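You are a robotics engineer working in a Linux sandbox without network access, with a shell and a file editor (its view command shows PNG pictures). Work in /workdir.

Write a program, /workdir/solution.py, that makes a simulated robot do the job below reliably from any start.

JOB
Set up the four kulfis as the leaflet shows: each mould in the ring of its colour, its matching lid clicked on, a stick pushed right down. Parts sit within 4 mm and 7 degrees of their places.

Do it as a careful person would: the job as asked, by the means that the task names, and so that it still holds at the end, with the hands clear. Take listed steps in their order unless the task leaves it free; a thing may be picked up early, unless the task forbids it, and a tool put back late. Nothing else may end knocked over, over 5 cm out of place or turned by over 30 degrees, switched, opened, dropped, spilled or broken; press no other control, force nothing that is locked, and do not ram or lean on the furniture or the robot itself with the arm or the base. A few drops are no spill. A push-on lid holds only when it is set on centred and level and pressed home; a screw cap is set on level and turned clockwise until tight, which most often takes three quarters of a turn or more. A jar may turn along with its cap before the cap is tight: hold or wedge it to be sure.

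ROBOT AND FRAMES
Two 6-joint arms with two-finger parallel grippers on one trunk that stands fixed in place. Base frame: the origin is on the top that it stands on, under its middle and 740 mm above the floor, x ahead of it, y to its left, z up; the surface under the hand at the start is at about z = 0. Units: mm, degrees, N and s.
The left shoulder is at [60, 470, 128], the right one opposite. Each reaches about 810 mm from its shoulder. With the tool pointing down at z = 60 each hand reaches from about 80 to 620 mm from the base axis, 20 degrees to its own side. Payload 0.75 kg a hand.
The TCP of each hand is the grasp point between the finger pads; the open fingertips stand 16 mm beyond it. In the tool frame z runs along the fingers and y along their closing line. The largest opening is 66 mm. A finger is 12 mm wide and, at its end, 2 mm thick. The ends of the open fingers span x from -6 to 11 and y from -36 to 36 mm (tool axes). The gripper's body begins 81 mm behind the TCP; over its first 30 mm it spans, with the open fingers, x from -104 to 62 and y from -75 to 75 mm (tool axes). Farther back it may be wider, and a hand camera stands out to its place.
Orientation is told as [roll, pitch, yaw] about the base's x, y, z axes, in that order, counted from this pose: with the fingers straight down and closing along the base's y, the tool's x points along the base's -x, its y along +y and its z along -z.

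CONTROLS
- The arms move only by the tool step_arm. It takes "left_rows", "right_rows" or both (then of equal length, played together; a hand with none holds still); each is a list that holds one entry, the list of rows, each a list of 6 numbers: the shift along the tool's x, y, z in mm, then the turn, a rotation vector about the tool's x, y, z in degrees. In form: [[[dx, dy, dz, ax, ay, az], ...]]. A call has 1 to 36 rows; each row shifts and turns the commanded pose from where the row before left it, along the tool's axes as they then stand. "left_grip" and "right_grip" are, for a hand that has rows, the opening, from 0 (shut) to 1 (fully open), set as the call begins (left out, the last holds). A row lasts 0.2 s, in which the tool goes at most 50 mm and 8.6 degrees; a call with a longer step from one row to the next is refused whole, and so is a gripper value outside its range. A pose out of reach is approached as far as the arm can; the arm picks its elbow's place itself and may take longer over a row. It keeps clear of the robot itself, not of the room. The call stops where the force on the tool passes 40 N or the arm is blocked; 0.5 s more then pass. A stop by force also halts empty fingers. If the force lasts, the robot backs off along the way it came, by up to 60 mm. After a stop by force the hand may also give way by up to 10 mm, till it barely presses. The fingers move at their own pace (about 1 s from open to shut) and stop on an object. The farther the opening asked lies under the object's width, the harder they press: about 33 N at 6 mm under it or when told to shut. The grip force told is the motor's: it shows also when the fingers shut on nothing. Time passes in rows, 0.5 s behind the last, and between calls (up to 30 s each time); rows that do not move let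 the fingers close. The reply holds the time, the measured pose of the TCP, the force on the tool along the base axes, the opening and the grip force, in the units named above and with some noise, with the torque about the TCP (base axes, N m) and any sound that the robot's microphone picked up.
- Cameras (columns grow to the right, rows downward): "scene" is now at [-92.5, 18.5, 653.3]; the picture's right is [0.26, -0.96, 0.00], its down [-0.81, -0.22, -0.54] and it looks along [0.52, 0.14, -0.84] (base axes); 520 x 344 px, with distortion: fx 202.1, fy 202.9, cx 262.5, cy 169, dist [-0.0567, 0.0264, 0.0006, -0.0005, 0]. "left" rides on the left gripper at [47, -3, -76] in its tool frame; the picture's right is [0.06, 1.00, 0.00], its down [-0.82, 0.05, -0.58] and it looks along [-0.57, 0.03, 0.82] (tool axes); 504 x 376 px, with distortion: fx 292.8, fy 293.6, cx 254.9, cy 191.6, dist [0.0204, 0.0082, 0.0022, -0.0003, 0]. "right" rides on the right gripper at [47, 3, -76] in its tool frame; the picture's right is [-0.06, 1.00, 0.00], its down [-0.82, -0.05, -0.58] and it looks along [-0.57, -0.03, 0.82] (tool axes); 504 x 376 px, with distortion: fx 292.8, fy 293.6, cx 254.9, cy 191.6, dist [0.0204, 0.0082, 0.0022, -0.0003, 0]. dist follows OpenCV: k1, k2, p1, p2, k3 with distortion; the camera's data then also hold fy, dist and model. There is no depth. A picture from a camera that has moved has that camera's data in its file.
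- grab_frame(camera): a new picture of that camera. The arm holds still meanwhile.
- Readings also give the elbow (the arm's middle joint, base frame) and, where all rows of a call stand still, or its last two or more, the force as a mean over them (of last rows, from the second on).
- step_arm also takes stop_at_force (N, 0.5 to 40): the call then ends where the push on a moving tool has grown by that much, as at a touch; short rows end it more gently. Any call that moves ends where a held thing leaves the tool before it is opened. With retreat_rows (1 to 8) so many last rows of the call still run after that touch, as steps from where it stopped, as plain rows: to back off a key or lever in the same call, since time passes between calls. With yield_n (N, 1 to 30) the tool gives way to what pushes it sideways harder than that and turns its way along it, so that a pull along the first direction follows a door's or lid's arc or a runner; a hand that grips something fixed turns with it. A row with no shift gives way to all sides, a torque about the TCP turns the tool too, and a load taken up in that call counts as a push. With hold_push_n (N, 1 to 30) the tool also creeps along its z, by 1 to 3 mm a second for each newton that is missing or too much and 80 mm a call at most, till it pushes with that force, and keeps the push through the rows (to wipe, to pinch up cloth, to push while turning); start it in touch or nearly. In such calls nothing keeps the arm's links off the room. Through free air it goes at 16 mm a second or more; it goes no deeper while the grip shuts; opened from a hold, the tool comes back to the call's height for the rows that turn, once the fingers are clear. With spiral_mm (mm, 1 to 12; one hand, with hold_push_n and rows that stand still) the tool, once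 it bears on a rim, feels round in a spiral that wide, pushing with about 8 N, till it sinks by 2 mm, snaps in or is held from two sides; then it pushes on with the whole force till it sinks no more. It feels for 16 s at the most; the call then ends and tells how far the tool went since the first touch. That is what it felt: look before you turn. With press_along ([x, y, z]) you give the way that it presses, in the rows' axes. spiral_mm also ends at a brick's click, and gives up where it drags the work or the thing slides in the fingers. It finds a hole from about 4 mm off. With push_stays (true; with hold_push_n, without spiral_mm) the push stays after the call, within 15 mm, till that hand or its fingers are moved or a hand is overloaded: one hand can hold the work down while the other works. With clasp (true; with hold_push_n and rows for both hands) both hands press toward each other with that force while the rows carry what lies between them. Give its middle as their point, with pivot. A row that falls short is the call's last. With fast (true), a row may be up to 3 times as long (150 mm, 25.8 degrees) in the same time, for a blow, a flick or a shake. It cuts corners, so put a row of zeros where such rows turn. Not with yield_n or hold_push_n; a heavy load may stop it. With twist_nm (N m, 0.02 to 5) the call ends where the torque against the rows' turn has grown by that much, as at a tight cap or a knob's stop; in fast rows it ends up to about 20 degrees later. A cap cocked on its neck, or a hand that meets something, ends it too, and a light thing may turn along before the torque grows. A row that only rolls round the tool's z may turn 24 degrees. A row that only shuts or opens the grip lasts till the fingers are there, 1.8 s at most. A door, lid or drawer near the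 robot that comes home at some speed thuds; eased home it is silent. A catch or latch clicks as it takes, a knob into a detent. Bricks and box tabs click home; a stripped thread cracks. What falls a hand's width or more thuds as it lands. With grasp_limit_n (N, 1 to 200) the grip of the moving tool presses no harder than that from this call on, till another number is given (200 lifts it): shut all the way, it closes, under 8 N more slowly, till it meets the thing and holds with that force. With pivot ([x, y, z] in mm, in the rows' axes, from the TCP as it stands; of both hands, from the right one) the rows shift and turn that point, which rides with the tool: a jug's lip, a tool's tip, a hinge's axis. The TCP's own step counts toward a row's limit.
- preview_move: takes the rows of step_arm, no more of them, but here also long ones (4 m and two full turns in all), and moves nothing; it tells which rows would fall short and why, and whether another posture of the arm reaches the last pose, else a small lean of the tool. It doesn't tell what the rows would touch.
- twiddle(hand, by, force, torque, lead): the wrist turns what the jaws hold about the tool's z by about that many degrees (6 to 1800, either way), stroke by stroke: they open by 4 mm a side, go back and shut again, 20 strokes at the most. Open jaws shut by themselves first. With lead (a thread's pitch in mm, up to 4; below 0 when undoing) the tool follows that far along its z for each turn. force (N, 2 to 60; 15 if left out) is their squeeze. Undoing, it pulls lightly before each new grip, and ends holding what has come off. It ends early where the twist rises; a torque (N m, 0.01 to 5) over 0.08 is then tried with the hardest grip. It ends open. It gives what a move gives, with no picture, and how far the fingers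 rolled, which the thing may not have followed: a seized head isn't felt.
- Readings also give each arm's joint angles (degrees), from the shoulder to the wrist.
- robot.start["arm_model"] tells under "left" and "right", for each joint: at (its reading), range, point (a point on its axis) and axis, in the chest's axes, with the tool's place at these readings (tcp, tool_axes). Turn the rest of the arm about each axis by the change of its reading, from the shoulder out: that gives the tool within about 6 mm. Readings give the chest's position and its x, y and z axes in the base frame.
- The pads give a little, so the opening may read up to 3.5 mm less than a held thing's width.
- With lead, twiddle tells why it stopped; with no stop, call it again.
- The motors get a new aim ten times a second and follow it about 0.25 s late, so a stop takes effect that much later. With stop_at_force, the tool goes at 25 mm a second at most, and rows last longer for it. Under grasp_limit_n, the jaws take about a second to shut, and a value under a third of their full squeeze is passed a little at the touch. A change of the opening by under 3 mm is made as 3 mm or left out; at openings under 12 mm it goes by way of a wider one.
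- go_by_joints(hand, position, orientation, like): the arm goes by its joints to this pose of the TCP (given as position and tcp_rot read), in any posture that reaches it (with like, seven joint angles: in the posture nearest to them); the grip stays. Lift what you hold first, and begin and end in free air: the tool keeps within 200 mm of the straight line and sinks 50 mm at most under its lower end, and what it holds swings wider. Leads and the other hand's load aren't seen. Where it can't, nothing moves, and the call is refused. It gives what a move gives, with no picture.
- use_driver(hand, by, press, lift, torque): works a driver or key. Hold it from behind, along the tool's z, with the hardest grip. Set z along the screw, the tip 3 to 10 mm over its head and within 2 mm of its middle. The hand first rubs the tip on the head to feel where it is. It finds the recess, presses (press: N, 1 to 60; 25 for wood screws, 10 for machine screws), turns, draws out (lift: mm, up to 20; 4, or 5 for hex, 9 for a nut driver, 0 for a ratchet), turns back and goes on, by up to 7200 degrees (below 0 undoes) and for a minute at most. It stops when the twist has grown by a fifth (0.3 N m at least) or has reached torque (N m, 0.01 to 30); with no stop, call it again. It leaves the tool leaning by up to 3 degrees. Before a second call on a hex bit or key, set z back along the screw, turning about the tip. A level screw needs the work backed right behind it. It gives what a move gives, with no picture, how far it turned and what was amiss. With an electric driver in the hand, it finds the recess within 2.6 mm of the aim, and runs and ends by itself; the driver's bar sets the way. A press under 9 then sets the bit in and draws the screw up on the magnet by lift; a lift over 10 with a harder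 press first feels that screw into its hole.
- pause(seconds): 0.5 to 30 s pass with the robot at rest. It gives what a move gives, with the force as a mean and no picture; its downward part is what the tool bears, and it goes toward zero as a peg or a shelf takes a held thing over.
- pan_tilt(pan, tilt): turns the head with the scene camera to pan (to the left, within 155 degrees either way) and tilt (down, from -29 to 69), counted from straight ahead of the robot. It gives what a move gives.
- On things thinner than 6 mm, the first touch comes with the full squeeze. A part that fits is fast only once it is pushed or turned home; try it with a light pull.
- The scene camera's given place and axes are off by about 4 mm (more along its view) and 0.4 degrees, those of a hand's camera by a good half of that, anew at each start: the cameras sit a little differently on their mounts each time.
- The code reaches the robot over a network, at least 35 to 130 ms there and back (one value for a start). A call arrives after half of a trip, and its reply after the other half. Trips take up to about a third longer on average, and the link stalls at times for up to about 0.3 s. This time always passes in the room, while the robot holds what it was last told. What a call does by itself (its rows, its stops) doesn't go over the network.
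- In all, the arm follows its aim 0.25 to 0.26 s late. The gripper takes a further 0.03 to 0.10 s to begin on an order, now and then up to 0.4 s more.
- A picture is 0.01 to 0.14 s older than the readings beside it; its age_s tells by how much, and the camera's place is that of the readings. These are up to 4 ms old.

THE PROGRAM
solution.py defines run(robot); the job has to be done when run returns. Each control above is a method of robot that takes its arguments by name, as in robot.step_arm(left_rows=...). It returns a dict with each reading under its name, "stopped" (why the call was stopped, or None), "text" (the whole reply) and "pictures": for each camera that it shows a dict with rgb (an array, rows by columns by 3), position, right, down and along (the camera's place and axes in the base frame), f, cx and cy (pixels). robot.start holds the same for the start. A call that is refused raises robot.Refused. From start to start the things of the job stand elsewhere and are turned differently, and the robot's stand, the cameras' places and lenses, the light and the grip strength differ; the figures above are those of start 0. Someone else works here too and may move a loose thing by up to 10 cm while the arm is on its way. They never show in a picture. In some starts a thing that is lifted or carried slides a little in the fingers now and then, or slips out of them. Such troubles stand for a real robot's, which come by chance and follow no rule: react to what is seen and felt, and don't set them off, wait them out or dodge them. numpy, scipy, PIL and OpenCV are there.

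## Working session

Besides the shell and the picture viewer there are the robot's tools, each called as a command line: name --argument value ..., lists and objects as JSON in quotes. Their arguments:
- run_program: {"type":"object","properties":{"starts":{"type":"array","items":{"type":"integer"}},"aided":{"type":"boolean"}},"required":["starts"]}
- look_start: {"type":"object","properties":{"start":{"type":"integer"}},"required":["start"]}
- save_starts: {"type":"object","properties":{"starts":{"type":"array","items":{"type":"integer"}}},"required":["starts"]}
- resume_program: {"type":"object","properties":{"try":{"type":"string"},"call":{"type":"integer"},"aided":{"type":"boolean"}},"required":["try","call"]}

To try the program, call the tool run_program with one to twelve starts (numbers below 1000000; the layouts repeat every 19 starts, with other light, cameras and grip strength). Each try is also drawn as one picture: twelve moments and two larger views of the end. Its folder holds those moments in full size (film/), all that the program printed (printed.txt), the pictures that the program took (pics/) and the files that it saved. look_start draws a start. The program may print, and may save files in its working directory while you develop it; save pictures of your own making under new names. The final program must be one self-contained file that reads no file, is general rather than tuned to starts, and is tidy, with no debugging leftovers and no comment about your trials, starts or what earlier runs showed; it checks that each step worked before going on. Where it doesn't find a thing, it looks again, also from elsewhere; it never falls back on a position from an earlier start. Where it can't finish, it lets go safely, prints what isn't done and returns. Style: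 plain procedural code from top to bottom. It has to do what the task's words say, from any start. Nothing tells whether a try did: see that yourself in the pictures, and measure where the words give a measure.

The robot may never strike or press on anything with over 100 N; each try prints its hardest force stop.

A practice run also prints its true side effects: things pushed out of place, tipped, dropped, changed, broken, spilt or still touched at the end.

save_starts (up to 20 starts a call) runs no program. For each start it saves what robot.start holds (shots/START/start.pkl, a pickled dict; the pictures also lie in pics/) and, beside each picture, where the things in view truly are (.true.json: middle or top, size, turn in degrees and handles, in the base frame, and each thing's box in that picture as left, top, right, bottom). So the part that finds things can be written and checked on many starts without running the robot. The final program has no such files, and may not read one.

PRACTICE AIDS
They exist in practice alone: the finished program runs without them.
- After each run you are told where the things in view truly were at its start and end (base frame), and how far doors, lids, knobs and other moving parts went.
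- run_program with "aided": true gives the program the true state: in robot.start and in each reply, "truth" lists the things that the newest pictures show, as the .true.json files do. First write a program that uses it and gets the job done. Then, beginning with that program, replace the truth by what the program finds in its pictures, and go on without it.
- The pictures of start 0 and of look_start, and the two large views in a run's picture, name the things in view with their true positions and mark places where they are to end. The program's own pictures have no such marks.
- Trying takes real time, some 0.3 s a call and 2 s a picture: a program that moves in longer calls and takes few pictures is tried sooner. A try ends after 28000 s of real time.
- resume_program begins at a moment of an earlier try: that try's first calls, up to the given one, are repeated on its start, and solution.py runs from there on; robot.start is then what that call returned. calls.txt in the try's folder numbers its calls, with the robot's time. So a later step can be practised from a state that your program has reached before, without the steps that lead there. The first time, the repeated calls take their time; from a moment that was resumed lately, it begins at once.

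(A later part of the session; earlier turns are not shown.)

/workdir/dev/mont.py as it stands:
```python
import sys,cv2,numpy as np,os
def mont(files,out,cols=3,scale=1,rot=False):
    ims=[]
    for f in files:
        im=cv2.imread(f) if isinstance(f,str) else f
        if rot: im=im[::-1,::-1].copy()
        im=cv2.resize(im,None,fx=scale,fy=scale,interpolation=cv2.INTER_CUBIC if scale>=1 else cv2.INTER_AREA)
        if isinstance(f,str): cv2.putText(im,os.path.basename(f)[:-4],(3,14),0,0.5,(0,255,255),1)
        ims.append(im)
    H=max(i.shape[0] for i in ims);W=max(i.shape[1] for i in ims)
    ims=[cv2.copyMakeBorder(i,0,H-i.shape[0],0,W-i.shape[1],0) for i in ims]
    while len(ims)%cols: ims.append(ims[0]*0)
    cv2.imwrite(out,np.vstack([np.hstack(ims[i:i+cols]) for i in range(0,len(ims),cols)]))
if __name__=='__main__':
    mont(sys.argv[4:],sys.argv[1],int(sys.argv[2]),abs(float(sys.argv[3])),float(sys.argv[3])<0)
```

```bash
cd /workdir && cat src/p6_find.py src/p7_grasp.py
```

```text
# ---------------------------------------------------------------- finding and following things

def in_base(hand):
    """What the hand holds, in the base frame."""
    tip, tool = hand_pose(hand)
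    held = arms[hand]["held"]
    return dict(held, foot=tip + tool @ held["foot"], axes=tool @ held["axes"])


def others_than(name):
    things = [*world["parts"].values(), world["stand"], *(in_base(hand) for hand in HANDS if arms[hand]["held"])]
    return [thing for thing in things if thing and thing["name"] != name]


def tilt_of(thing):
    return angle(thing["axes"][:, 2], UP)


def lies_flat(thing):
    """Whether this is a stick that has fallen over."""
    return thing["kind"] == "stick" and tilt_of(thing) > 45 and middle_of(thing)[2] < STAND_TOP + 20


def look_at(hand, target, distance, slant, ignoring=(), unlike=(), row=110.0):
    """A picture of a place from about this far and this slanted from straight down, past all things but those to
    ignore, and not along the sights in unlike. None if the hand can't get to see it."""
    arm = arms[hand]
    q, sight = view_poses(hand, target, distance * np.array([1.0, 1.15, 1.35, 1.6, 1.9, 2.2]),
                          slant + np.array([-12, 0, 12]), row, (-30, 0, 30), range(-120, 121, 15))
    if not len(q):
        return None
    eyes = camera_pose(hand, q)[0]
    cost = strain(q) + np.abs(angle(sight, -UP) - slant) / 25 + 3 * (length(eyes - target) / distance - 1)
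    cost += length(q - arm["q"]) / 100
    cost += sum(8 * np.maximum(1 - angle(sight[:, :2], other[:2]) / 60, 0) for other in unlike)
    if ignoring:
        others = [thing for thing in others_than(None) if thing["name"] not in ignoring]
        cost += sum(2 * hidden(np.tile(target + shift, (len(q), 1)), eyes, others) for shift in (0, *spokes(4) * 14))
    rays = target - sight[:, None] * np.arange(35.0, distance - 30, 15.0)[:, None]
    cost += np.maximum(28 - cKDTree(arm_cloud(OTHER[hand])).query(rays)[0].min(1), 0) / 2
    points, floor = hand_points(FULL_GAP)[::3], BOARD_TOP if world["sockets"] else 115.0
    for batch in np.array_split(q[np.argsort(cost)], len(q) // 40 + 1):
        for pose in batch[clearance(hand, batch, points, floor=floor) > 20][:4]:
            if travel(hand, pose, 2):
                if arm["gap"] < FULL_GAP - 3:
                    grip(hand, FULL_GAP)
                picture = take_picture(hand)
                return dict(picture, sight=unit(target - picture["eye"]))
    return None


def refit(thing, pictures, shift):
    """A known thing fitted to new pictures, in which it may seem shifted by about so much."""
    tips = thing["kind"] == "lid" and thing["name"] not in world["done"] or tilt_of(thing) > 45
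    spread = [shift, shift, shift * 0.5] + [shift if tips else 1.0] * 3
    if thing["kind"] == "stand":
        spread[3:] = 0.3, 0.3, shift / 2
    elif lies_flat(thing):
        spread[2:5] = 0.2, 0.3, 0.3
    reach = np.clip(shift * 1.6 * pictures[-1]["f"] / length(middle_of(thing) - pictures[-1]["eye"]), 4, 16)
    starts = [[*np.geomspace(reach, 2, 5).round(), 2]] + [[4, 3, 2, 2]] * int(reach > 6)
    return max((fit(thing, pictures, spread, reaches, others_than(thing["name"])) for reaches in starts), key=proof)


def proof(thing):
    return thing["support"] * min(thing["seen"] / EDGES[thing["kind"]], 1.0) ** 0.3


def plain(thing, share=1.0):
    """Whether a fit is a sure sighting; a thing that is where it was expected needs only a share of the proof."""
    kind = thing["kind"]
    return thing["support"] >= SUPPORT[kind] * (0.7 + 0.3 * share) and thing["seen"] >= EDGES[kind] * share


def notice(picture, name, fallen):
    """Search the picture for a loose part, away from all other known things, and enter it if it is plainly there."""
    kind, others = name[0], others_than(name)
    area = picture["open"].copy()
    for other in others:
        if other["kind"] == "stand":
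            for colour in COLOURS:
                ring = ring_offset(colour) + spokes(12) * 32 + UP * STAND_TOP
                blank(area, picture, other["foot"] + ring @ other["axes"].T)
        else:
            blank(area, picture, other["foot"] + part_points(other["kind"]) @ other["axes"].T)
    found = []
    for guess in search(dict(picture, open=area), kind, "wood" if kind == "stick" else name[1], 3, fallen):
        racked = kind == "stick" and tilt_of(guess) < 45
        part = refit({**guess, "name": name, "hidden below": RAIL_TOP + 4 if racked else -50}, [picture], 7.0)
        if plain(part) and all(distance_to(other, middle_of(part)) > 16 * racked for other in others):
            found.append((part["support"] + 0.3 * guess["score"] + 0.2 * racked, part))
    if found:
        world["parts"][name] = max(found, key=lambda entry: entry[0])[1]
    return bool(found)


def sweep(names, around=None):
    """Look over the table, first near around, till the named parts are all found."""
    spots = TABLE_SPOTS if around is None else [around[:2], *sorted(TABLE_SPOTS, key=lambda s: length(s - around[:2]))]
    for slant in (40, 22):
        for spot in spots:
            missing = [name for name in names if name not in world["parts"]]
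            if not missing:
                return True
            hand = "left" if spot[1] > 40 else "right"
            park(OTHER[hand])
            picture = look_at(hand, np.r_[spot, 40.0], 320, slant, row=125.0)
            for name in missing if picture else ():
                notice(picture, name, around is not None or slant < 40)
    return all(name in world["parts"] for name in names)


def keep_track(picture, shift=7.0):
    """Bring the loose parts that the picture should show up to date. Returns the names of those that it does show."""
    shown = set()
    for name, part in list(world["parts"].items()):
        if name not in world["seated"] and length(middle_of(part) - picture["eye"]) < 330:
            fitted = refit(part, [picture], shift)
            if plain(fitted, 0.5):
                shown.add(name)
                if plain(fitted):
                    world["parts"][name] = fitted
            elif fitted["seen"] >= EDGES[name[0]] and notice(picture, name, False):
                shown.add(name)
    return shown


def look_for(hand, name, slant):
    """Look closely at a loose part, from a second side if need be, and enter it as it is seen. Returns the picture
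    that shows it, or None."""
    part, sights = world["parts"][name], []
    for _ in range(2):
        picture = look_at(hand, middle_of(part), 200, slant, [name], sights)
        if picture:
            sights.append(picture["sight"])
            if name in keep_track(picture) or notice(picture, name, True):
                return picture
            shifted = [dict(part, foot=part["foot"] + picture["axes"] @ shift) for shift in spokes(6) * 12]
            best = max((refit(guess, [picture], 7.0) for guess in shifted), key=proof)
            if plain(best, 0.7):
                world["parts"][name] = best
                return picture
    return None


def locate(hand, name):
    """Make sure where a loose part is, and which way up if it is a lid. False if it was not there; it is then
    searched for anew."""
    picture = look_for(hand, name, 45)
    if not picture:
        sweep([name], middle_of(world["parts"].pop(name)))
        return False
    if name[0] == "lid":
        lid = world["parts"][name]
        turned = dict(lid, foot=lid["foot"] + lid["axes"][:, 2] * SKIRT_TOP, axes=lid["axes"] * [-1, 1, -1])
        ways = [lid, refit(turned, [picture], 7.0)]
        say('  ways', [(round(tilt_of(w)), round(w['support'], 2), w['seen']) for w in ways])
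        world["parts"][name] = max(ways, key=lambda way: way["support"] + 0.11 * (tilt_of(way) > 90))
    return True


def check_stand(hand, colour):
    """Look at the stand about one ring, and let all that is in it follow if it has been moved."""
    old, sights = world["stand"], []
    for distance, slant in ((210, 40), (300, 40), (330, 25), (280, 50)):
        ring = middle_of(old) + old["axes"] @ ring_offset(colour) * 0.6
        picture = look_at(hand, ring, distance, slant, unlike=sights, row=85.0)
        if not picture:
            continue
        sights.append(picture["sight"])
        new = refit(old, [picture], 4.0)
        if not plain(new, 0.5):
            guess = search_stand(picture)
            new = refit(guess, [picture], 8.0) if guess["score"] > 0.25 else new
        if plain(new, 0.5):
            move_stand(new)
            return True
    return False


def move_stand(new):
    old = world["stand"]
    axes = about(2, np.degrees(np.arctan2(*new["axes"][1::-1, 0])))
    world["stand"] = dict(old, foot=(middle_of(new) - UP * STAND_TOP) * [1, 1, 0], axes=axes)
    for name in world["seated"]:
        part = world["parts"][name]
        foot = world["stand"]["foot"] + axes @ old["axes"].T @ (part["foot"] - old["foot"])
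        world["parts"][name] = dict(part, foot=foot)


def seat(name, colour):
    """Where a part belongs."""
    stand = world["stand"]
    return dict(name=name, kind=name[0], tint="wood" if name[0] == "stick" else colour, axes=np.eye(3),
                foot=stand["foot"] + stand["axes"] @ ring_offset(colour) + UP * HOME[name[0]])


def under(kind, colour):
    """The thing that takes a part of this kind."""
    return world["stand"] if kind == "mould" else world["parts"]["mould" if kind == "lid" else "lid", colour]


def anchored(picture, anchor):
    """The picture with its camera shifted so that the anchor is seen just where it is believed to be."""
    seen = refit(anchor, [picture], 5.0)
    say('  anchor', anchor['name'], middle_of(seen) - middle_of(anchor), seen['support'], seen['seen'], 'sight', unit(middle_of(anchor) - picture['eye']), round(length(middle_of(anchor) - picture['eye'])))
    return dict(picture, eye=picture["eye"] + middle_of(anchor) - middle_of(seen)) if plain(seen, 0.4) else None


def inspect(hand, name, colour):
    """Look whether a part is in its seat, and enter it as it is found there. Returns how far it stands above home;
    None if it is not there."""
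    goal, sights = seat(name, colour), []
    anchor = under("stick", colour) if name[0] == "stick" else world["stand"]
    world["parts"][name] = goal
    for attempt in range(4):
        aim = goal["foot"] * [1, 1, 0] + UP * (MOUTH[name[0]] + 10)
        picture = look_at(hand, aim, 200, 58, [name, anchor["name"], "stand", ("mould", colour)], sights, 100.0)
        if not picture:
            hand = OTHER[hand]
            park(OTHER[hand])
            continue
        sights.append(picture["sight"])
        view = anchored(picture, anchor)
        guesses = [dict(goal, foot=goal["foot"] + UP * rise) for rise in ((0, 20, 40, 60) if name[0] == "stick" else (0,))]
        part = max((refit(guess, [view or picture], 3.0 if view else 5.0) for guess in guesses), key=proof)
        off = middle_of(part) - middle_of(goal)
        say('  inspect', name, off, 'tilt %.1f' % tilt_of(part), '%.2f' % part['support'], part['seen'])
        if plain(part, 0.3) and length(off[:2]) < 4 + attempt and tilt_of(part) < 6 and (view or attempt):
            world["parts"][name], world["seated"][name] = dict(goal, foot=goal["foot"] + UP * max(off[2], 0)), colour
            stand = refit(world["stand"], [picture], 3.0)
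            if plain(stand, 0.6):
                move_stand(stand)
            return off[2]
        if plain(part, 0.6) and attempt > 1:
            world["parts"][name] = part
            return None
    del world["parts"][name]
    return None


# ---------------------------------------------------------------- planning grasps

def hold_of(part, tilt, by_waist=False):
    """A part in the frame of a hand whose fingers come down on it, tilted from its axis by so much."""
    lowest, depth, width = GRASP[part["kind"]][:3]
    axes = (about(1, -tilt) @ TOOL_DOWN).T
    corner, lead = 6 * abs(np.sin(np.radians(tilt))), depth * np.cos(np.radians(tilt))
    height = lowest + corner + lead
    if by_waist:
        height, width = WAIST[part["kind"]]
    elif part["kind"] == "lid" and abs(tilt) > 90:
        height, width = SKIRT_TOP - corner + lead, SKIRT_WIDTH
    return dict(name=part["name"], kind=part["kind"], tint=part["tint"], width=width, axes=axes,
                foot=-UP * depth - axes[:, 2] * height)


def end_for_end(part):
    return dict(part, foot=part["foot"] + part["axes"][:, 2] * HEIGHT[part["kind"]], axes=part["axes"] * [-1, 1, -1])


def hand_at(hold, thing, azimuth):
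    """The hand's pose when the part that it holds is where the thing is."""
    tool = thing["axes"] @ about(2, azimuth) @ hold["axes"].T
    return thing["foot"] - tool @ hold["foot"], tool


def finger_room(hand, q, gap, thing):
    """The room for the fingertips at these joint poses round a thing. They may touch the table beside a thing that
    lies flat, and shoulder a lying mould aside."""
    parts, tips = world["parts"], np.vstack(finger_pieces(gap)[:2])
    own = [name for name, part in parts.items() if name == thing["name"] or length((part["foot"] - thing["foot"])[:2]) < 8]
    rolling = [name for name, part in parts.items() if name[0] == "mould" and 60 < tilt_of(part) < 120]
    lowest = (thing["foot"] + part_points(thing["kind"]) @ thing["axes"].T)[:, 2].min()
    floor = min(lowest, BOARD_TOP) - (14 if thing["kind"] == "stick" else 6)
    room = clearance(hand, q, tips, own, floor, whole_arm=False).min()
    if rolling and room < 12:
        room = min(8 + room / 3, clearance(hand, q, tips, own + rolling, floor, whole_arm=False).min())
    return room, own


def failed_near(hand, tip, tool):
    """A cost for hand poses like those in which this hand has had no luck."""
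    return sum(5 * np.exp(-(length(tip - place) / 35) ** 2 - (length(turn_vector(tool @ axes.T)) / 35) ** 2)
               for place, axes in arms[hand]["failed"])


def best_azimuth(hand, hold, thing, taking, limit=30.0):
    """From which side the hand best takes a part that is where the thing is, or puts it there: cost and azimuth.
    The empty hand comes or goes along its fingers, the part from above."""
    azimuths, gap = np.arange(-180.0, 180.0, 7.5), hold["width"] + 9
    tip, tool = hand_at(hold, thing, azimuths)
    above = (tip[:, 2] + (tool[:, 2] @ BODY.T).min(1)) > BOARD_TOP + 6
    best = (limit, None)
    if above.any():
        shifts = 0, -tool[..., 2] * STAND_OFF, UP * (40.0 if taking else GRASP[hold["kind"]][3])
        q = np.stack([joints_for(hand, tip + shift, tool) for shift in shifts], 1)
        smooth = np.nan_to_num(np.abs(q - q[:, :1]).max((1, 2)), nan=99.0) < 45
        stretched = (np.maximum(62 - q[:, 0, 2], 0) / 14) ** 2
        screening = 8 * np.maximum(-tool[..., 2] @ unit((shoulder(OTHER[hand]) - thing["foot"]) * [1, 1, 0]), 0) ** 2
        costs = strain(q).max(1) + stretched + screening * (not taking) + failed_near(hand, tip, tool)
        level = np.abs(tool[:, 2, 1]) < (0.07 if lies_flat(thing) else np.inf)
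        costs = np.where(smooth & above & level & (joint_margin(q).min(1) > 2), costs, np.inf)
        for i in np.argsort(costs):
            if costs[i] >= best[0]:
                break
            tight, own = finger_room(hand, q[i, :2], gap, thing)
            wide = clearance(hand, q[i], np.vstack([BODY, *finger_pieces(gap)[2:]]), own).min() if tight > 2.5 else 0.0
            cost = costs[i] + (max(12 - tight, 0) / 4) ** 2 + (max(24 - wide, 0) / 8) ** 2
            if wide > 6 and cost < best[0]:
                best = (cost, azimuths[i])
    return best if best[1] is not None else (np.inf, None)


def tilt_costs(hand, part, thing, taking, wanted=0.0, by_waist=False):
    """What it costs to take or put the part at the thing's place, for each tilt whose wanted cost is finite."""
    return np.array([best_azimuth(hand, hold_of(part, tilt, by_waist), thing, taking)[0] if np.isfinite(cost) else np.inf
                     for tilt, cost in zip(TILTS, np.broadcast_to(wanted, TILTS.shape))])


def bare_spots(part):
    """Places where the table is bare and has room around it, best first."""
    picture = world["overview"]
    x, y = np.meshgrid(np.arange(150.0, 420.0, 20.0), np.arange(-360.0, 560.0, 20.0))
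    spots = np.c_[x.ravel(), y.ravel(), np.zeros(x.size)]
    patch = spots[:, None] + np.vstack([spokes(12) * r for r in (20, 40, 55)])
    light = sample(cv2.GaussianBlur(picture["rgb"], (0, 0), 0.8), project(picture, patch)).min((1, 2))
    room = np.min([distance_to(thing, spots + UP * 25) for thing in obstacles([part["name"]])], 0)
    cost = np.maximum(130 - room, 0) + length(spots - (part["foot"] + world["stand"]["foot"]) / 2) / 6
    cost[(light < 0.6 * np.percentile(light, 90)) | (room < 60)] = np.inf
    found = [dict(kind="ring", foot=spots[i], axes=np.eye(3), score=-cost[i]) for i in np.flatnonzero(cost < np.inf)]
    return [spot["foot"] for spot in best_apart(found, 4, 110)]


def stopovers(part):
    """Poses in which the part could be left on the bare table."""
    rests = [(0.0, np.eye(3))] if part["kind"] != "stick" else []
    if part["kind"] == "lid":
        rests.append((HEIGHT["lid"], about(1, 180)))
    else:
        slope, height = (83.5, 15.5) if part["kind"] == "mould" else (90.0, 3.0)
        rests += [(height, about(2, yaw) @ about(1, slope)) for yaw in range(0, 360, 45)]
    return [dict(part, foot=spot + UP * height - axes[:, 2] * [1, 1, 0] * HEIGHT[part["kind"]] / 2, axes=axes)
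            for spot in bare_spots(part) for height, axes in rests]


def meeting_poses(part, taker):
    """Poses in mid-air in which the part's top points toward the hand that is to take it over."""
    return [dict(part, foot=np.array([x, 0.0, 230.0]), axes=about(2, yaw - 90 * MIRROR[taker]) @ about(1, slope))
            for x in (250, 340) for yaw in (-30, 0, 30) for slope in (65, 90, 115)]


def plan_meeting(giver, hold, put):
    """Where the giver best offers what it holds to the other hand, to which each tilt costs put at the goal.
    Returns the cost, the giver's joint pose and the taker's tilt."""
    arm, taker, best = arms[giver], OTHER[giver], (np.inf, None, None)
    held, arm["held"] = arm["held"], None
    for offered in meeting_poses(hold, taker):
        given = end_for_end(offered) if hold["kind"] == "stick" else offered
        cost, azimuth = best_azimuth(giver, hold, given, True)
        if cost + put.min() < best[0]:
            q = joints_for(giver, *hand_at(hold, given, azimuth))
            arm.update(planned=[q], offering=True)
            costs = cost + put + tilt_costs(taker, hold, offered, True, within(cost + put, best[0]))
            arm.update(planned=[], offering=False)
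            best = min(best, (costs.min(), q, TILTS[costs.argmin()]), key=lambda option: option[0])
    arm["held"] = held
    return best


def put_costs(hand, goal):
    """What each tilt of the grasp costs at the goal."""
    wanted = np.where(np.abs(TILTS) <= 90, (TILTS / 50) ** 2, np.inf)
    return wanted + tilt_costs(hand, goal, goal, False, wanted)


def within(costs, limit):
    return np.where(costs < limit, costs, np.inf)


def plan_route(part, goal, may_relay):
    """How to take a part and where to bring it: to its goal if one grasp can do that well, else to the other hand
    or to a bare spot from which it can be taken on. None if there is no way."""
    kind, fallen = part["kind"], tilt_of(part) > 45
    put = {hand: put_costs(hand, goal) for hand in HANDS}
    ends = [part, end_for_end(part)] if lies_flat(part) else [part]
    grasps = [dict(hand=hand, part=end, by_waist=False, costs=tilt_costs(hand, end, end, True))
              for hand in HANDS for end in ends]
    routes = []

    def consider(grasp, costs, to, stop=None):
        hold = hold_of(part, TILTS[costs.argmin()], grasp["by_waist"])
        routes.append(dict(grasp, cost=costs.min(), hold=hold, to=to, stop=stop))

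    def cheapest():
        return min(routes, key=lambda route: route["cost"])

    for grasp in grasps:
        consider(grasp, grasp["costs"] + put[grasp["hand"]], "seat")
    if cheapest()["cost"] > 2 * RELAY_COST and not may_relay:
        return None
    if kind == "stick" or kind == "lid" and tilt_of(part) > 75:
        awkward = (TILTS / 60) ** 2 if kind == "stick" else np.where(np.abs(TILTS) > 120, 0.0, np.inf)
        for grasp in grasps:
            consider(grasp, grasp["costs"] + awkward + min(put[OTHER[grasp["hand"]]].min(), 20) + HAND_OVER_COST, "other hand")
    if fallen and kind in WAIST and cheapest()["cost"] > 2 * RELAY_COST:
        grasps += [dict(hand=hand, part=part, by_waist=True, costs=tilt_costs(hand, part, part, True, by_waist=True) + 3)
                   for hand in HANDS]
    for stop in stopovers(part) if (fallen or kind != "stick") and cheapest()["cost"] > 1.5 * RELAY_COST else ():
        firsts = [within(grasp["costs"] + RELAY_COST, cheapest()["cost"]) for grasp in grasps]
        firsts = [first + tilt_costs(grasp["hand"], part, stop, False, first, grasp["by_waist"])
                  for grasp, first in zip(grasps, firsts)]
        left = min(cheapest()["cost"], 99.0) - np.min(firsts)
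        onward = min((put[h] + tilt_costs(h, part, stop, True, within(put[h], left))).min() for h in HANDS)
        for grasp, first in zip(grasps, firsts):
            consider(grasp, first + min(onward, 2 * HAND_OVER_COST if kind == "stick" else np.inf), "table", stop)
    best = cheapest()
    say('route', part['name'], part['foot'], 'tilt %.0f' % tilt_of(part), '%.1f' % best['cost'], best['hand'], round(np.degrees(np.arctan2(best['hold']['axes'][0, 2], -best['hold']['axes'][2, 2]))), 'waist' * best['by_waist'], best['to'], best['stop'] and (best['stop']['foot'], round(tilt_of(best['stop']))))
    return best if best["cost"] < np.inf else None
```

```bash
cd /workdir && cat src/p8_handle.py src/p9_run.py
```

```text
# ---------------------------------------------------------------- handling parts

def with_axis(held, axis):
    """The hold with the part's axis set, and its own y axis along the fingers' closing line."""
    x = unit(np.cross([0.0, 1.0, 0.0], axis))
    return dict(held, axes=np.stack([x, np.cross(axis, x), axis], -1))


def holding(hand):
    """Whether the fingers still have their part; if not, it is noted as lost about here."""
    arm = arms[hand]
    if arm["held"] and not -4.5 < arm["gap"] - arm["held"]["width"] < 4.0:
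        say('LOST', arm['held']['name'], arm['gap'])
        world["lost"][arm["held"]["name"]] = middle_of(in_base(hand))
        arm["held"] = None
    return arm["held"] is not None


def back_off(hand):
    tip, tool = hand_pose(hand)
    return slide(hand, tip - tool[:, 2] * STAND_OFF, tool, 16.0) or slide(hand, tip + UP * STAND_OFF, tool, 16.0)


def approach(hand, hold):
    """Bring the open fingers round a part in stages, looking at it from each. True if they got there."""
    name, pictures = hold["name"], []
    part = world["parts"][name]
    azimuth = best_azimuth(hand, hold, part, True)[1]
    if azimuth is None:
        return False
    q, wide = joints_for(hand, *hand_at(hold, part, azimuth))[None], min(hold["width"] + 20, FULL_GAP)
    grip(hand, wide if not lies_flat(part) and finger_room(hand, q, wide, part)[0] > 7 else hold["width"] + 9)
    for back, shift in ((STAND_OFF, 5.0), (18.0, 3.0)):
        tip, tool = hand_at(hold, part, azimuth)
        tip = tip - tool[:, 2] * back
        if not (slide(hand, tip, tool) if pictures else travel(hand, joints_for(hand, tip, tool))):
            break
        learn_bias(hand)
        pictures.append(take_picture(hand))
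        seen = refit(part, pictures[-1:], shift)
        say('  pick look', back, seen['foot'] - part['foot'], 'tilt %.1f' % tilt_of(seen), '%.2f' % seen['support'], seen['seen'])
        if not plain(seen, 0.3):
            break
        part = world["parts"][name] = refit(seen, pictures, 2.0)
    else:
        tip, tool = hand_at(hold, part, azimuth)
        if lies_flat(part):
            tip = tip + UP * 14
            arrived = slide(hand, tip, tool, 6.0) and settle(hand, tip, tool, 1.2, 3) < 4 and touch_down(hand, tip, tool, 28.0)
        else:
            arrived = slide(hand, tip, tool, 6.0) and settle(hand, tip, tool, 1.5, 3) < 4
        if arrived:
            return True
    say('NO APPROACH', len(pictures))
    arms[hand]["failed"].append(hand_at(hold, part, azimuth))
    if pictures:
        back_off(hand)
    return False


def touch_down(hand, tip, tool, depth):
    """From this pose, let the hand down till it bears on something, by so much at the most."""
    if not slide(hand, tip, tool, 6.0):
        return False
    for sunk in np.arange(3.0, depth, 3.0):
        if arms[hand]["force"][2] > 4:
            break
        slide(hand, tip - UP * sunk, tool, 6.0)
        say('   touch', sunk, hand_pose(hand)[0] - tip, 'F', arms[hand]['force'])
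    return True


def take(hand, hold):
    """Shut the fingers on the part that stands between them. True if they have it."""
    arm, name = arms[hand], hold["name"]
    part, opening = world["parts"][name], arm["gap"]
    if not -4.5 < grip(hand, 0.0) - hold["width"] < 3.0:
        say('MISSED', arm['gap'], hand_pose(hand)[0])
        arm["failed"].append(hand_pose(hand))
        grip(hand, opening)
        back_off(hand)
        return False
    tip, tool = hand_pose(hand)
    axis, height = unit(tool.T @ part["axes"][:, 2] * [1, 0, 1]), -hold["foot"] @ hold["axes"][:, 2]
    gripped = tool.T @ (part["foot"] + part["axes"][:, 2] * height - tip) * [1, 0, 1]
    arm["held"] = with_axis(dict(hold, foot=gripped - axis * height), axis)
    say('  gripped', arm['gap'], arm['held']['foot'] - hold['foot'])
    del world["parts"][name]
    world["seated"].pop(name, None)
    return True


def raise_part(hand):
    """Lift the held part straight up, clear of what it stands in. True if the hand still has it."""
    part, (tip, tool) = in_base(hand), hand_pose(hand)
    in_stand = distance_to(world["stand"], part["foot"] * [1, 1, 0] + UP * 20) < 0
    slide(hand, tip + UP * max(40.0, (MOUTH[part["kind"]] + 20 - part["foot"][2]) * in_stand), tool, 8.0)
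    return holding(hand)


def release(hand):
    """Open the fingers a little and note where the part is left."""
    part = in_base(hand)
    grip(hand, part["width"] + 8)
    arms[hand]["held"] = None
    world["parts"][part["name"]] = part


def pose_over(hand, goal, azimuth, height):
    """The hand's pose with its part's foot at this height over the goal."""
    return hand_at(arms[hand]["held"], dict(goal, foot=np.r_[goal["foot"][:2], height]), azimuth)


def put_down(hand, stop):
    """Lower the held part onto the table in this pose till it touches, and leave it."""
    azimuth, floor = best_azimuth(hand, arms[hand]["held"], stop, False)[1], stop["foot"][2]
    if azimuth is None or not travel(hand, joints_for(hand, *pose_over(hand, stop, azimuth, floor + 45))):
        return False
    touch_down(hand, *pose_over(hand, stop, azimuth, floor + 12), 22.0)
    if holding(hand):
        release(hand)
    back_off(hand)
    return True


def hand_over(giver, goal):
    """Offer the held part to the other hand, which takes it by its free end. True if that hand has it."""
    arm, taker = arms[giver], OTHER[giver]
    hold, name, put = arm["held"], arm["held"]["name"], put_costs(taker, goal)
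    cost, q, tilt = plan_meeting(giver, hold, np.minimum(put, np.where(np.abs(TILTS) < 50, 30.0, np.inf)))
    say('meeting', cost, q, tilt)
    if q is None or not travel(giver, q, 3) or not holding(giver):
        return False
    part = in_base(giver)
    world["parts"][name] = end_for_end(part) if name[0] == "stick" else part
    arm.update(held=None, offering=True)
    new_hold = hold_of(part, tilt)
    taken = any(look_for(taker, name, 65) and approach(taker, new_hold) and take(taker, new_hold) for _ in range(2))
    if taken:
        grip(giver, hold["width"] + 14)
        back_off(giver)
    arm.update(held=None if taken else hold, offering=False)
    world["parts"].pop(name, None)
    park(giver if taken else taker)
    return taken and holding(taker)


def watch(hand, colour, views):
    """The other hand looks at the held part and at what is to take it, from a new side. The hold is then corrected
    so that the part lies against it as the views show. False if one of the two isn't seen."""
    arm, part = arms[hand], in_base(hand)
    anchor = under(part["kind"], colour)
    aim = (seat(part["name"], colour)["foot"] * [1, 1, 0] + UP * MOUTH[part["kind"]] + part["foot"]) / 2
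    for _ in range(3):
        picture = look_at(OTHER[hand], aim, 180, 66, [anchor["name"], part["name"], "stand"],
                          [view["sight"] for view in views], 100.0)
        if not picture or not holding(hand):
            return False
        view = anchored(picture, anchor)
        views.append(dict(sight=picture["sight"]))
        if view is None:
            continue
        tip, tool = hand_pose(hand)
        view = dict(view, eye=(view["eye"] - tip) @ tool, axes=tool.T @ view["axes"])
        found = find_in_hand(arm["held"], view)
        say('  held', found['foot'] - arm['held']['foot'], turn_vector(found['axes'] @ arm['held']['axes'].T)[:2], '%.2f' % found['support'], found['seen'])
        if plain(found, 0.4):
            views[-1] = view
            both = fit(found, [view for view in views if "eye" in view][-2:], [3, 3, 3, 1.5, 3, 1.5], (6, 4, 2, 2))
            say('  joint', both['foot'] - arm['held']['foot'], turn_vector(both['axes'] @ arm['held']['axes'].T)[:2], '%.2f' % both['support'])
            agree = both["support"] > 0.85 * found["support"]
            held = both if agree else found
            arm["held"] = with_axis(held, held["axes"][:, 2])
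            if agree:
                return True
    return False


def find_in_hand(held, view):
    """The held part fitted to a view in the hand's frame: near where it is believed, else slid or swung in the grip."""
    spread = [5, 4, 5, 1.5, 5, 1.5]
    best = max((fit(held, [view], spread, reaches) for reaches in ((5, 3, 2, 2), (14, 10, 6, 4, 2, 2))), key=proof)
    for swing in (-10, 10, -20, 20, -32, 32) if best["support"] < SUPPORT[held["kind"]] + 0.05 else ():
        swung = dict(held, foot=about(1, swing) @ held["foot"], axes=about(1, swing) @ held["axes"])
        best = max(best, fit(swung, [view], spread, (16, 10, 6, 4, 2, 2)), key=proof)
    return best


def line_up(hand, colour, azimuth):
    """Bring the held part just over its seat and true it up there by the other hand's camera. True if that worked."""
    arm, kind = arms[hand], arms[hand]["held"]["kind"]
    goal, mouth, views = seat(arm["held"]["name"], colour), MOUTH[kind], []
    if not travel(hand, joints_for(hand, *pose_over(hand, goal, azimuth, mouth + 36))):
        return False
    arm["planned"] = [joints_for(hand, *pose_over(hand, goal, azimuth, z)) for z in np.linspace(HOME[kind], mouth, 4)]
    lined = (holding(hand) and watch(hand, colour, views) and slide(hand, *pose_over(hand, goal, azimuth, mouth + 14))
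             and holding(hand) and watch(hand, colour, views))
    arm["planned"] = []
    return lined


def lower(hand, colour, azimuth):
    """Let the held part down into its seat. False if it bears on something before it is in."""
    arm, kind = arms[hand], arms[hand]["held"]["kind"]
    goal, bottom = seat(arm["held"]["name"], colour), DESCENT[kind][-1]
    if in_base(hand)["foot"][2] > MOUTH[kind]:
        tip, tool = pose_over(hand, goal, azimuth, MOUTH[kind] + 6)
        slide(hand, tip, tool, 6.0)
        learn_bias(hand)
        if not holding(hand) or settle(hand, tip, tool, 0.9, 6, arm["held"]["foot"], height_counts=False) > 4:
            return False
    for height in (*DESCENT[kind], bottom - 2, bottom - 4, bottom - 7):
        if holding(hand) and in_base(hand)["foot"][2] > max(height, bottom + 1.5):
            slide(hand, *pose_over(hand, goal, azimuth, height), 5.0)
            if holding(hand): say('   down', height, in_base(hand)['foot'] - goal['foot'] * [1, 1, 0], 'F', arm['force'])
            if arm["force"][2] > 6:
                break
    return holding(hand) and in_base(hand)["foot"][2] < MOUTH[kind] - {"mould": 32, "lid": 2.5, "stick": 12}[kind]


def bear_down(hand, tip, tool, most, travel_limit):
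    """From this pose, press straight down harder and harder: till a snap is heard, the force is most, or the hand
    has sunk by travel_limit. Then ease off. True if a snap was heard."""
    arm = arms[hand]
    q = joints_for(hand, tip, tool)
    _, _, joints, axes = chain(hand, q + arm["zero"])
    give = -np.cross(axes, tip - joints)[:, 2] / 1000 / STIFFNESS
    for force in np.arange(6.0, most + 12, 3.5):
        command = q + sag(hand, q) + arm["bias"] + give * force
        went = send(hand, [*np.linspace(arm["command"], command, 4)[1:], command])
        say('   press', force, hand_pose(hand)[0] - tip, 'F', arm['force'], world['heard'])
        if not went or "snap" in world["heard"] or arm["force"][2] > most or hand_pose(hand)[0][2] < tip[2] - travel_limit:
            break
    send(hand, np.linspace(arm["command"], arm["q"] + sag(hand, arm["q"]) + arm["bias"], 7)[1:])
    return "snap" in world["heard"]


def drive_home(hand, kind):
    """With the part in its seat: push a stick to the bottom, press a lid on beside its hub. Then let go.
    True if a lid clicked."""
    tip, tool = hand_pose(hand)
    if kind == "stick":
        bear_down(hand, tip, tool, 10.0, 14.0)
    if holding(hand):
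        release(hand)
    clicked = kind == "lid" and ("snap" in world["heard"] or bear_down(hand, tip - UP * 1.5, tool, 35.0, 9.0))
    back_off(hand)
    return clicked


def insert(hand, colour):
    """Bring the held part into its seat, in a few goes if need be. True once it is in."""
    arm = arms[hand]
    name = arm["held"]["name"]
    for _ in range(3):
        azimuth = best_azimuth(hand, arm["held"], seat(name, colour), False)[1]
        if azimuth is None:
            return False
        world["heard"] = ""
        if line_up(hand, colour, azimuth) and lower(hand, colour, azimuth):
            return True
        say('NOT IN', azimuth)
        if not holding(hand) or (in_base(hand)["foot"][2] < MOUTH[name[0]] + 25 and not raise_part(hand)):
            return False
        arm["failed"].append(hand_at(arm["held"], seat(name, colour), azimuth))
        check_stand(OTHER[hand], colour)
        park(OTHER[hand])
    return False


def let_go(hand):
    """Leave what the hand holds on the bare table, or failing that as low as it gets."""
    if not holding(hand):
        return
    part = in_base(hand)
    standing = [dict(part, foot=spot, axes=np.eye(3)) for spot in bare_spots(part)]
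    if not any(holding(hand) and put_down(hand, stop) for stop in stopovers(part) + standing) and holding(hand):
        release(hand)
        back_off(hand)
# ---------------------------------------------------------------- the job

def find_stand():
    """With the arms out of the way, find the leaflet and the stand by the head camera, or else the stand by a hand's."""
    robot, stand = world["robot"], dict(score=0.0)
    for pan, tilt in ((8, 55), (25, 50), (-12, 50), (8, 42)):
        take_readings(robot.pan_tilt(pan=pan, tilt=tilt))
        picture = take_picture("scene")
        world.setdefault("overview", picture)
        if world["leaflet"] is KEEP_OUT:
            world["leaflet"] = search_leaflet(picture)
        if stand["score"] < 0.4:
            stand = search_stand(picture)
        if stand["score"] >= 0.4 and world["leaflet"] is not KEEP_OUT:
            break
    for spot in TABLE_SPOTS:
        if stand["score"] >= 0.4:
            return stand
        hand = nearest_hand(np.r_[spot, 0.0])
        picture = look_at(hand, np.r_[spot, 40.0], 340, 30)
        stand = search_stand(picture) if picture else stand
        park(hand)
    return None


def nearest_hand(place):
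    return min(HANDS, key=lambda hand: length(place - shoulder(hand)))


def prepare():
    """Find the stand, true up the arms on it, and find the parts. False if there is no working without more."""
    for _ in range(2):
        for hand in HANDS:
            park(hand)
        first_seen = world["stand"] = find_stand()
        if first_seen and calibrate():
            if world["leaflet"] is not KEEP_OUT:
                world["leaflet"]["foot"] += np.clip(world["stand"]["foot"] - first_seen["foot"], -15, 15)
            sweep([(kind, colour) for kind in ("lid", "mould") for colour in COLOURS] + STICKS)
            world["sockets"] = [dict(kind="socket", foot=part["foot"] * [1, 1, 0], axes=np.eye(3))
                                for part in world["parts"].values() if part["kind"] == "stick"]
            say('leaflet', world['leaflet'], 'sticks', np.array([s['foot'][:2] for s in world['sockets']]).tolist())
            return True
    return False


def part_for(kind, colour):
    """The name of the part for this kulfi. Of the sticks: the one that is in it, else one just lost, else the nearest
    of those least tried."""
    if kind != "stick":
        return kind, colour
    ring, parts = seat(STICKS[0], colour)["foot"], world["parts"]
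    usable = [name for name in STICKS if world["seated"].get(name, colour) == colour]
    return min(usable, key=lambda name: (name not in world["seated"], name not in world["lost"], world["goes"].get(name, 0),
                                         length(parts[name]["foot"] - ring) if name in parts else np.inf))


def finish_seated(name):
    """A part that is in its seat but not home: come down on it with the handier hand and drive it home."""
    part = world["parts"][name]
    for hand in HANDS:
        park(hand)
    costs = {hand: tilt_costs(hand, part, part, True) + (TILTS / 25) ** 2 for hand in HANDS}
    hand = min(HANDS, key=lambda h: costs[h].min())
    colour, hold = world["seated"][name], hold_of(part, TILTS[costs[hand].argmin()])
    world["heard"] = ""
    if not approach(hand, hold):
        return hand, False
    if name[0] == "lid":
        grip(hand, GRASP["lid"][2] + 8)
    elif take(hand, hold):
        held, tool = arms[hand]["held"], hand_pose(hand)[1]
        lower(hand, colour, np.degrees(np.arctan2(*(tool @ held["axes"])[1::-1, 0])))
    else:
        return hand, False
    return hand, drive_home(hand, name[0])


def fetch(name, colour, may_relay):
    """Take a loose part and bring it into its seat, or to a stop on the way. Returns the hand, and whether it clicked."""
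    hand = nearest_hand(world["parts"][name]["foot"])
    for _ in range(5):
        park(OTHER[hand])
        if name not in world["parts"]:
            break
        if not locate(hand, name):
            continue
        goal = seat(name, colour)
        route = plan_route(world["parts"][name], goal, may_relay)
        if route is None:
            break
        if route["hand"] != hand:
            hand = route["hand"]
            continue
        world["parts"][name] = route["part"]
        if not (approach(hand, route["hold"]) and take(hand, route["hold"])):
            continue
        if raise_part(hand):
            if route["to"] == "other hand" and hand_over(hand, goal):
                hand, route["to"] = OTHER[hand], "seat"
            if route["to"] == "seat" and insert(hand, colour):
                return hand, drive_home(hand, name[0])
            if route["to"] == "table" and holding(hand) and put_down(hand, route["stop"]):
                continue
        let_go(hand)
        break
    return hand, False


def deliver(name, colour, may_relay):
    """One go at getting a part home. True if it is seen there, or a lid was heard to click."""
    say('=====', name, colour)
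    world["goes"][name] = world["goes"].get(name, 0) + 1
    last = world["lost"].pop(name, world["stand"]["foot"])
    if name not in world["parts"] and not sweep([name], last):
        return False
    again = name in world["seated"]
    hand, clicked = finish_seated(name) if again else fetch(name, colour, may_relay)
    last = middle_of(world["parts"][name]) if name in world["parts"] else world["lost"].get(name)
    if last is None or length((last - seat(name, colour)["foot"])[:2]) > 30:
        return False
    world["seated"].pop(name, None)
    rise = inspect(OTHER[hand], name, colour)
    if clicked:
        world["parts"][name], world["seated"][name] = seat(name, colour), colour
    pressed = name[0] != "lid" or again and world["goes"][name] > 3
    if clicked or pressed and rise is not None and rise < (1.5 if name[0] == "lid" else 3.0):
        world["done"].add(name)
    elif name not in world["parts"]:
        world["lost"][name] = last
    return name in world["done"]


def fill(kind):
    """Give every kulfi its part of this kind, awkward ones first. True if all four are home."""
    def awkwardness(colour):
        part = world["parts"].get(part_for(kind, colour))
        far = length(seat((kind, colour), colour)["foot"] - shoulder(nearest_hand(part["foot"]))) if part else 0.0
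        return far + 1000 * (part is not None and tilt_of(part) > 45)

    queue, tried = sorted(COLOURS, key=awkwardness, reverse=True), set()
    for _ in range(18):
        colour = queue.pop(0)
        name = part_for(kind, colour)
        if not deliver(name, colour, kind == "stick" or colour in tried or not queue):
            queue.insert(0 if name in world["lost"] else len(queue), colour)
        tried.add(colour)
        if not queue:
            return True
    return False


def run(robot):
    wake(robot)
    try:
        if prepare():
            all(fill(kind) for kind in ("mould", "lid", "stick"))
        for hand in HANDS:
            let_go(hand)
            park(hand)
    except robot.Refused as refusal:
        print("A call was refused:", refusal)
    home = {(name[0], world["seated"][name]) for name in world["done"]}
    missing = [f"{colour} {kind}" for kind in HOME for colour in COLOURS if (kind, colour) not in home]
    print("Not done: " + ", ".join(missing) if missing else "All four kulfis are set up.")
```

```bash
cd /workdir && cat dev/devlog.py dev/off.py dev/t_drop.py dev/sub.py; ls runs | tail -30
```

```text
import pickle, time, builtins
LOGFILE = open('log.txt', 'w') if __name__ != 'lib' else None
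def note(*a): builtins.print(*a, file=LOGFILE, flush=True)
np.set_printoptions(precision=2, suppress=True, linewidth=190)
LOG = []
SNAPS = []
def spy(robot):
    class Spy:
        Refused = robot.Refused
        start = robot.start
        def __getattr__(self, name):
            f = getattr(robot, name)
            def call(**kw):
                r = f(**kw)
                extra = {k: v for k, v in r.items() if k not in robot.start and 'allow' not in k and 'mean force' not in k and 'so far' not in k and k not in ('taken', 'truth')}
                if r.get('stopped') or extra: note('   !! #%d' % len(LOG), name, r.get('stopped'), extra)
                if 'truth' in r: world['truth'] = r['truth']
                LOG.append(dict(call=name, kw=kw, r={k: v for k, v in r.items() if k != 'text'}, parts=dict(world['parts']), stand=world['stand'], world={k: (v.copy() if k in ('home', 'white') else v) for k, v in world.items() if k not in ('robot', 'reply', 'parts', 'stand', 'truth', 'overview')},
                                arms={h: {k: (v.copy() if hasattr(v, 'copy') else v) for k, v in arms[h].items()} for h in arms}))
                return r
            return call
    LOG.append(dict(call='start', r=robot.start))
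    return Spy()
def dump():
    LOG[0]['overview'] = world.get('overview')
    pickle.dump(LOG, open('log.pkl', 'wb'))
def say(*a):
    note('#%d t%.0f' % (len(LOG) - 1, world['reply']['time']), *a)
def thing(name):
    return [t for t in world['robot'].start['truth'] if t['name'] == name][0]
NAMES = dict(mango='yellow', pistachio='green', rose='pink', chocolate='brown')
def true_parts(truth):
    out = {}; n = 0
    for t in truth:
        w = t['name'].split()
        if w[-1] not in ('mould', 'lid', 'stick'): continue
        kind = w[-1]; tint = NAMES.get(w[0], w[0]) if kind != 'stick' else 'wood'
        axes = about(2, t['yaw']) @ about(1, t['tilt'])
        name = (kind, tint) if kind != 'stick' else (kind, n); n += kind == 'stick'
        out[name] = dict(kind=kind, tint=tint, axes=axes, foot=np.array(t['centre']) - axes[:, 2] * HEIGHT[kind] / 2, t=t)
    return out

def restore(robot, run, call):
    """state just before call + 1 of an earlier try"""
    L = pickle.load(open(f'/workdir/runs/{run}/log.pkl', 'rb')); e = L[call + 1]
    world.clear(); world.update(e['world'], robot=spy(robot), parts=dict(e['parts']), stand=e['stand'], overview=L[0]['overview'], reply=L[call]['r'])
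    for h in HANDS: arms[h] = e['arms'][h]
    LOG[:] = [dict(x, r={k: v for k, v in x['r'].items() if k != 'pictures'}) if i else x for i, x in enumerate(L[:call + 1])]
import sys; sys.path.insert(0,'/workdir/dev')
from lib import *; import lib
from mont import mont
import glob
class Rb: pass
def load(run):
    L=pickle.load(open(glob.glob(f'/workdir/runs/{run}*/log.pkl')[0] if '/' not in run else run,'rb')); r=Rb(); r.start=L[0]['r']; wake(r); return L
def pic(L,i,cal=None):
    """picture of call i, with the calibration of call cal (default: as it was)"""
    e=L[i]; c=e['kw']['camera']
    for h in HANDS:
        arms[h].update(e['arms'][h])
        if cal is not None: arms[h].update({k:L[cal]['arms'][h][k] for k in ('zero','mount','tip')})
    world['parts']=dict(e['parts']); world['stand']=e['stand']
    if not world['white'].get(c):
        world['white'][c]=[white_of(x['r']['pictures'][c]['rgb'].astype(np.float32)) for x in L[1:] if x['call']=='grab_frame' and x['kw']['camera']==c][:8]
    p=develop(c,e['r']['pictures'][c]); p['truth']=true_parts(e['r'].get('truth',[])); p['i']=i; return p
def frames(L,cam=None): return [i for i,e in enumerate(L) if e['call']=='grab_frame' and cam in (None,e['kw']['camera'])]
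def draw(p,things,scale=2,crop=None,dots=True):
    im=cv2.resize(np.clip((p['rgb']/255)**0.8*255,0,255).astype(np.uint8)[...,::-1],None,fx=scale,fy=scale,interpolation=cv2.INTER_CUBIC)
    for t in things if dots else ():
        for tint,e in edges_of(t,p):
            for u,k in zip(project(p,e[:,:3]),e[:,9]):
                if abs(u).max()<2000: cv2.circle(im,tuple(np.round((u+0.5)*scale-0.5).astype(int)),1 if scale>1.4 else 0,(0,0,255) if k else (255,80,0),-1)
    if crop:
        u=(project(p,things[0]['foot']+things[0]['axes'][:,2]*HEIGHT[things[0]['kind']]/2)*scale).astype(int); h=int(crop*scale)
        u=np.clip(u,0,[im.shape[1],im.shape[0]])
        im=cv2.copyMakeBorder(im,h,h,h,h,0)[u[1]:u[1]+2*h,u[0]:u[0]+2*h]
    im=im[::-1,::-1].copy(); cv2.putText(im,str(p.get('i','')),(3,14),0,0.5,(0,255,255),1); return im
def tilt(t): return angle(t['axes'][:,2],UP)
def state(L,i):
    """the program's state just before call i"""
    e=L[i]; world.update({k:(v.copy() if hasattr(v,'copy') else v) for k,v in e['world'].items()},parts=dict(e['parts']),stand=e['stand'],overview=L[0]['overview'],reply=dict(time=0))
    for h in HANDS: arms[h].update(e["arms"][h])
lib.note=print

# dev test: parts are let go in mid-carry
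_send, _run = send, run
DROPPED, DROP_P = set(), dict(mould=0.6, lid=0.6, stick=0.85)
def send(hand, commands, **options):
    arm = arms[hand]; held = arm['held']
    if held and not options and len(commands) > 6 and held['name'] not in DROPPED and length(np.diff(chain(hand, np.array(commands))[0], axis=0)).max() > 20:
        DROPPED.add(held['name'])
        if RNG.random() < DROP_P[held['kind']]:
            k = int(RNG.integers(3, min(len(commands) - 1, 10)))
            if not _send(hand, commands[:k]): return False
            say('DROP', held['name'], 'row', k, 'of', len(commands), in_base(hand)['foot'], 'tilt %.0f' % tilt_of(in_base(hand)))
            _send(hand, commands[k:k + 3], **{hand + '_grip': 1.0})
            take_readings(world['robot'].pause(seconds=1.5))
            _send(hand, [arm['command']] * 2, **{hand + '_grip': 0.0}); arm['gap'] = 0.0
            return False
    return _send(hand, commands, **options)
_sweep = sweep
def sweep(names, around=None):
    ok = _sweep(names, around)
    if around is not None:
        p = world['parts'].get(names[0])
        say('FOUND' if ok else 'NOTFOUND', names[0], *((p['foot'] + p['axes'][:, 2] * HEIGHT[p['kind']] / 2, 'tilt %.0f' % tilt_of(p), '%.2f' % p['support'], p['seen']) if p else ()),
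            'true', [(t['t']['centre'], t['t']['tilt']) for k, t in true_parts(world.get('truth', [])).items() if k == names[0] and k[0] != 'stick' or k[0] == names[0][0] == 'stick' and t['t']['tilt'] > 8])
    return ok
_deliver, TRIES = deliver, {}
def deliver(name, colour, may_relay):
    below = dict(lid='mould', stick='lid').get(name[0])
    TRIES[name[0], colour] = TRIES.get((name[0], colour), 0) + 1
    if below and (below, colour) not in world['done']: return True
    if TRIES[name[0], colour] > 5:
        say('GIVEUP', name, colour); return True
    return _deliver(name, colour, may_relay)
def run(robot):
    global RNG
    RNG = np.random.default_rng(int(abs(robot.start['left_position'][0]) * 10))
    try: _run(spy(robot))
    finally: dump()
def sub(f,a,b):
    f='/workdir/src/'+[x for x in __import__('os').listdir('/workdir/src') if x.startswith(f)][0]
    s=open(f).read(); assert s.count(a)==1,(f,s.count(a),a); open(f,'w').write(s.replace(a,b,1))
def func(f,name,text):
    """replace a whole top-level function"""
    import re
    f='/workdir/src/'+[x for x in __import__('os').listdir('/workdir/src') if x.startswith(f)][0]
    s=open(f).read(); m=re.search(r'^def %s\(.*?(?=^def |^# -----|^[A-Z_]+ = |\Z)'%name,s,re.S|re.M); assert m,name
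    t=text.strip('\n'); open(f,'w').write(s[:m.start()]+(t+'\n\n\n' if t else '')+s[m.end():])
013_start13
013_start16
013_start17
013_start18
013_start2
013_start3
013_start4
013_start5
013_start7
013_start8
014_start0
014_start10
014_start11
014_start15
014_start17
014_start3
014_start6
014_start9
015_start0
015_start1
015_start10
015_start11
015_start12
015_start14
015_start15
015_start17
015_start18
015_start3
015_start6
015_start9
```

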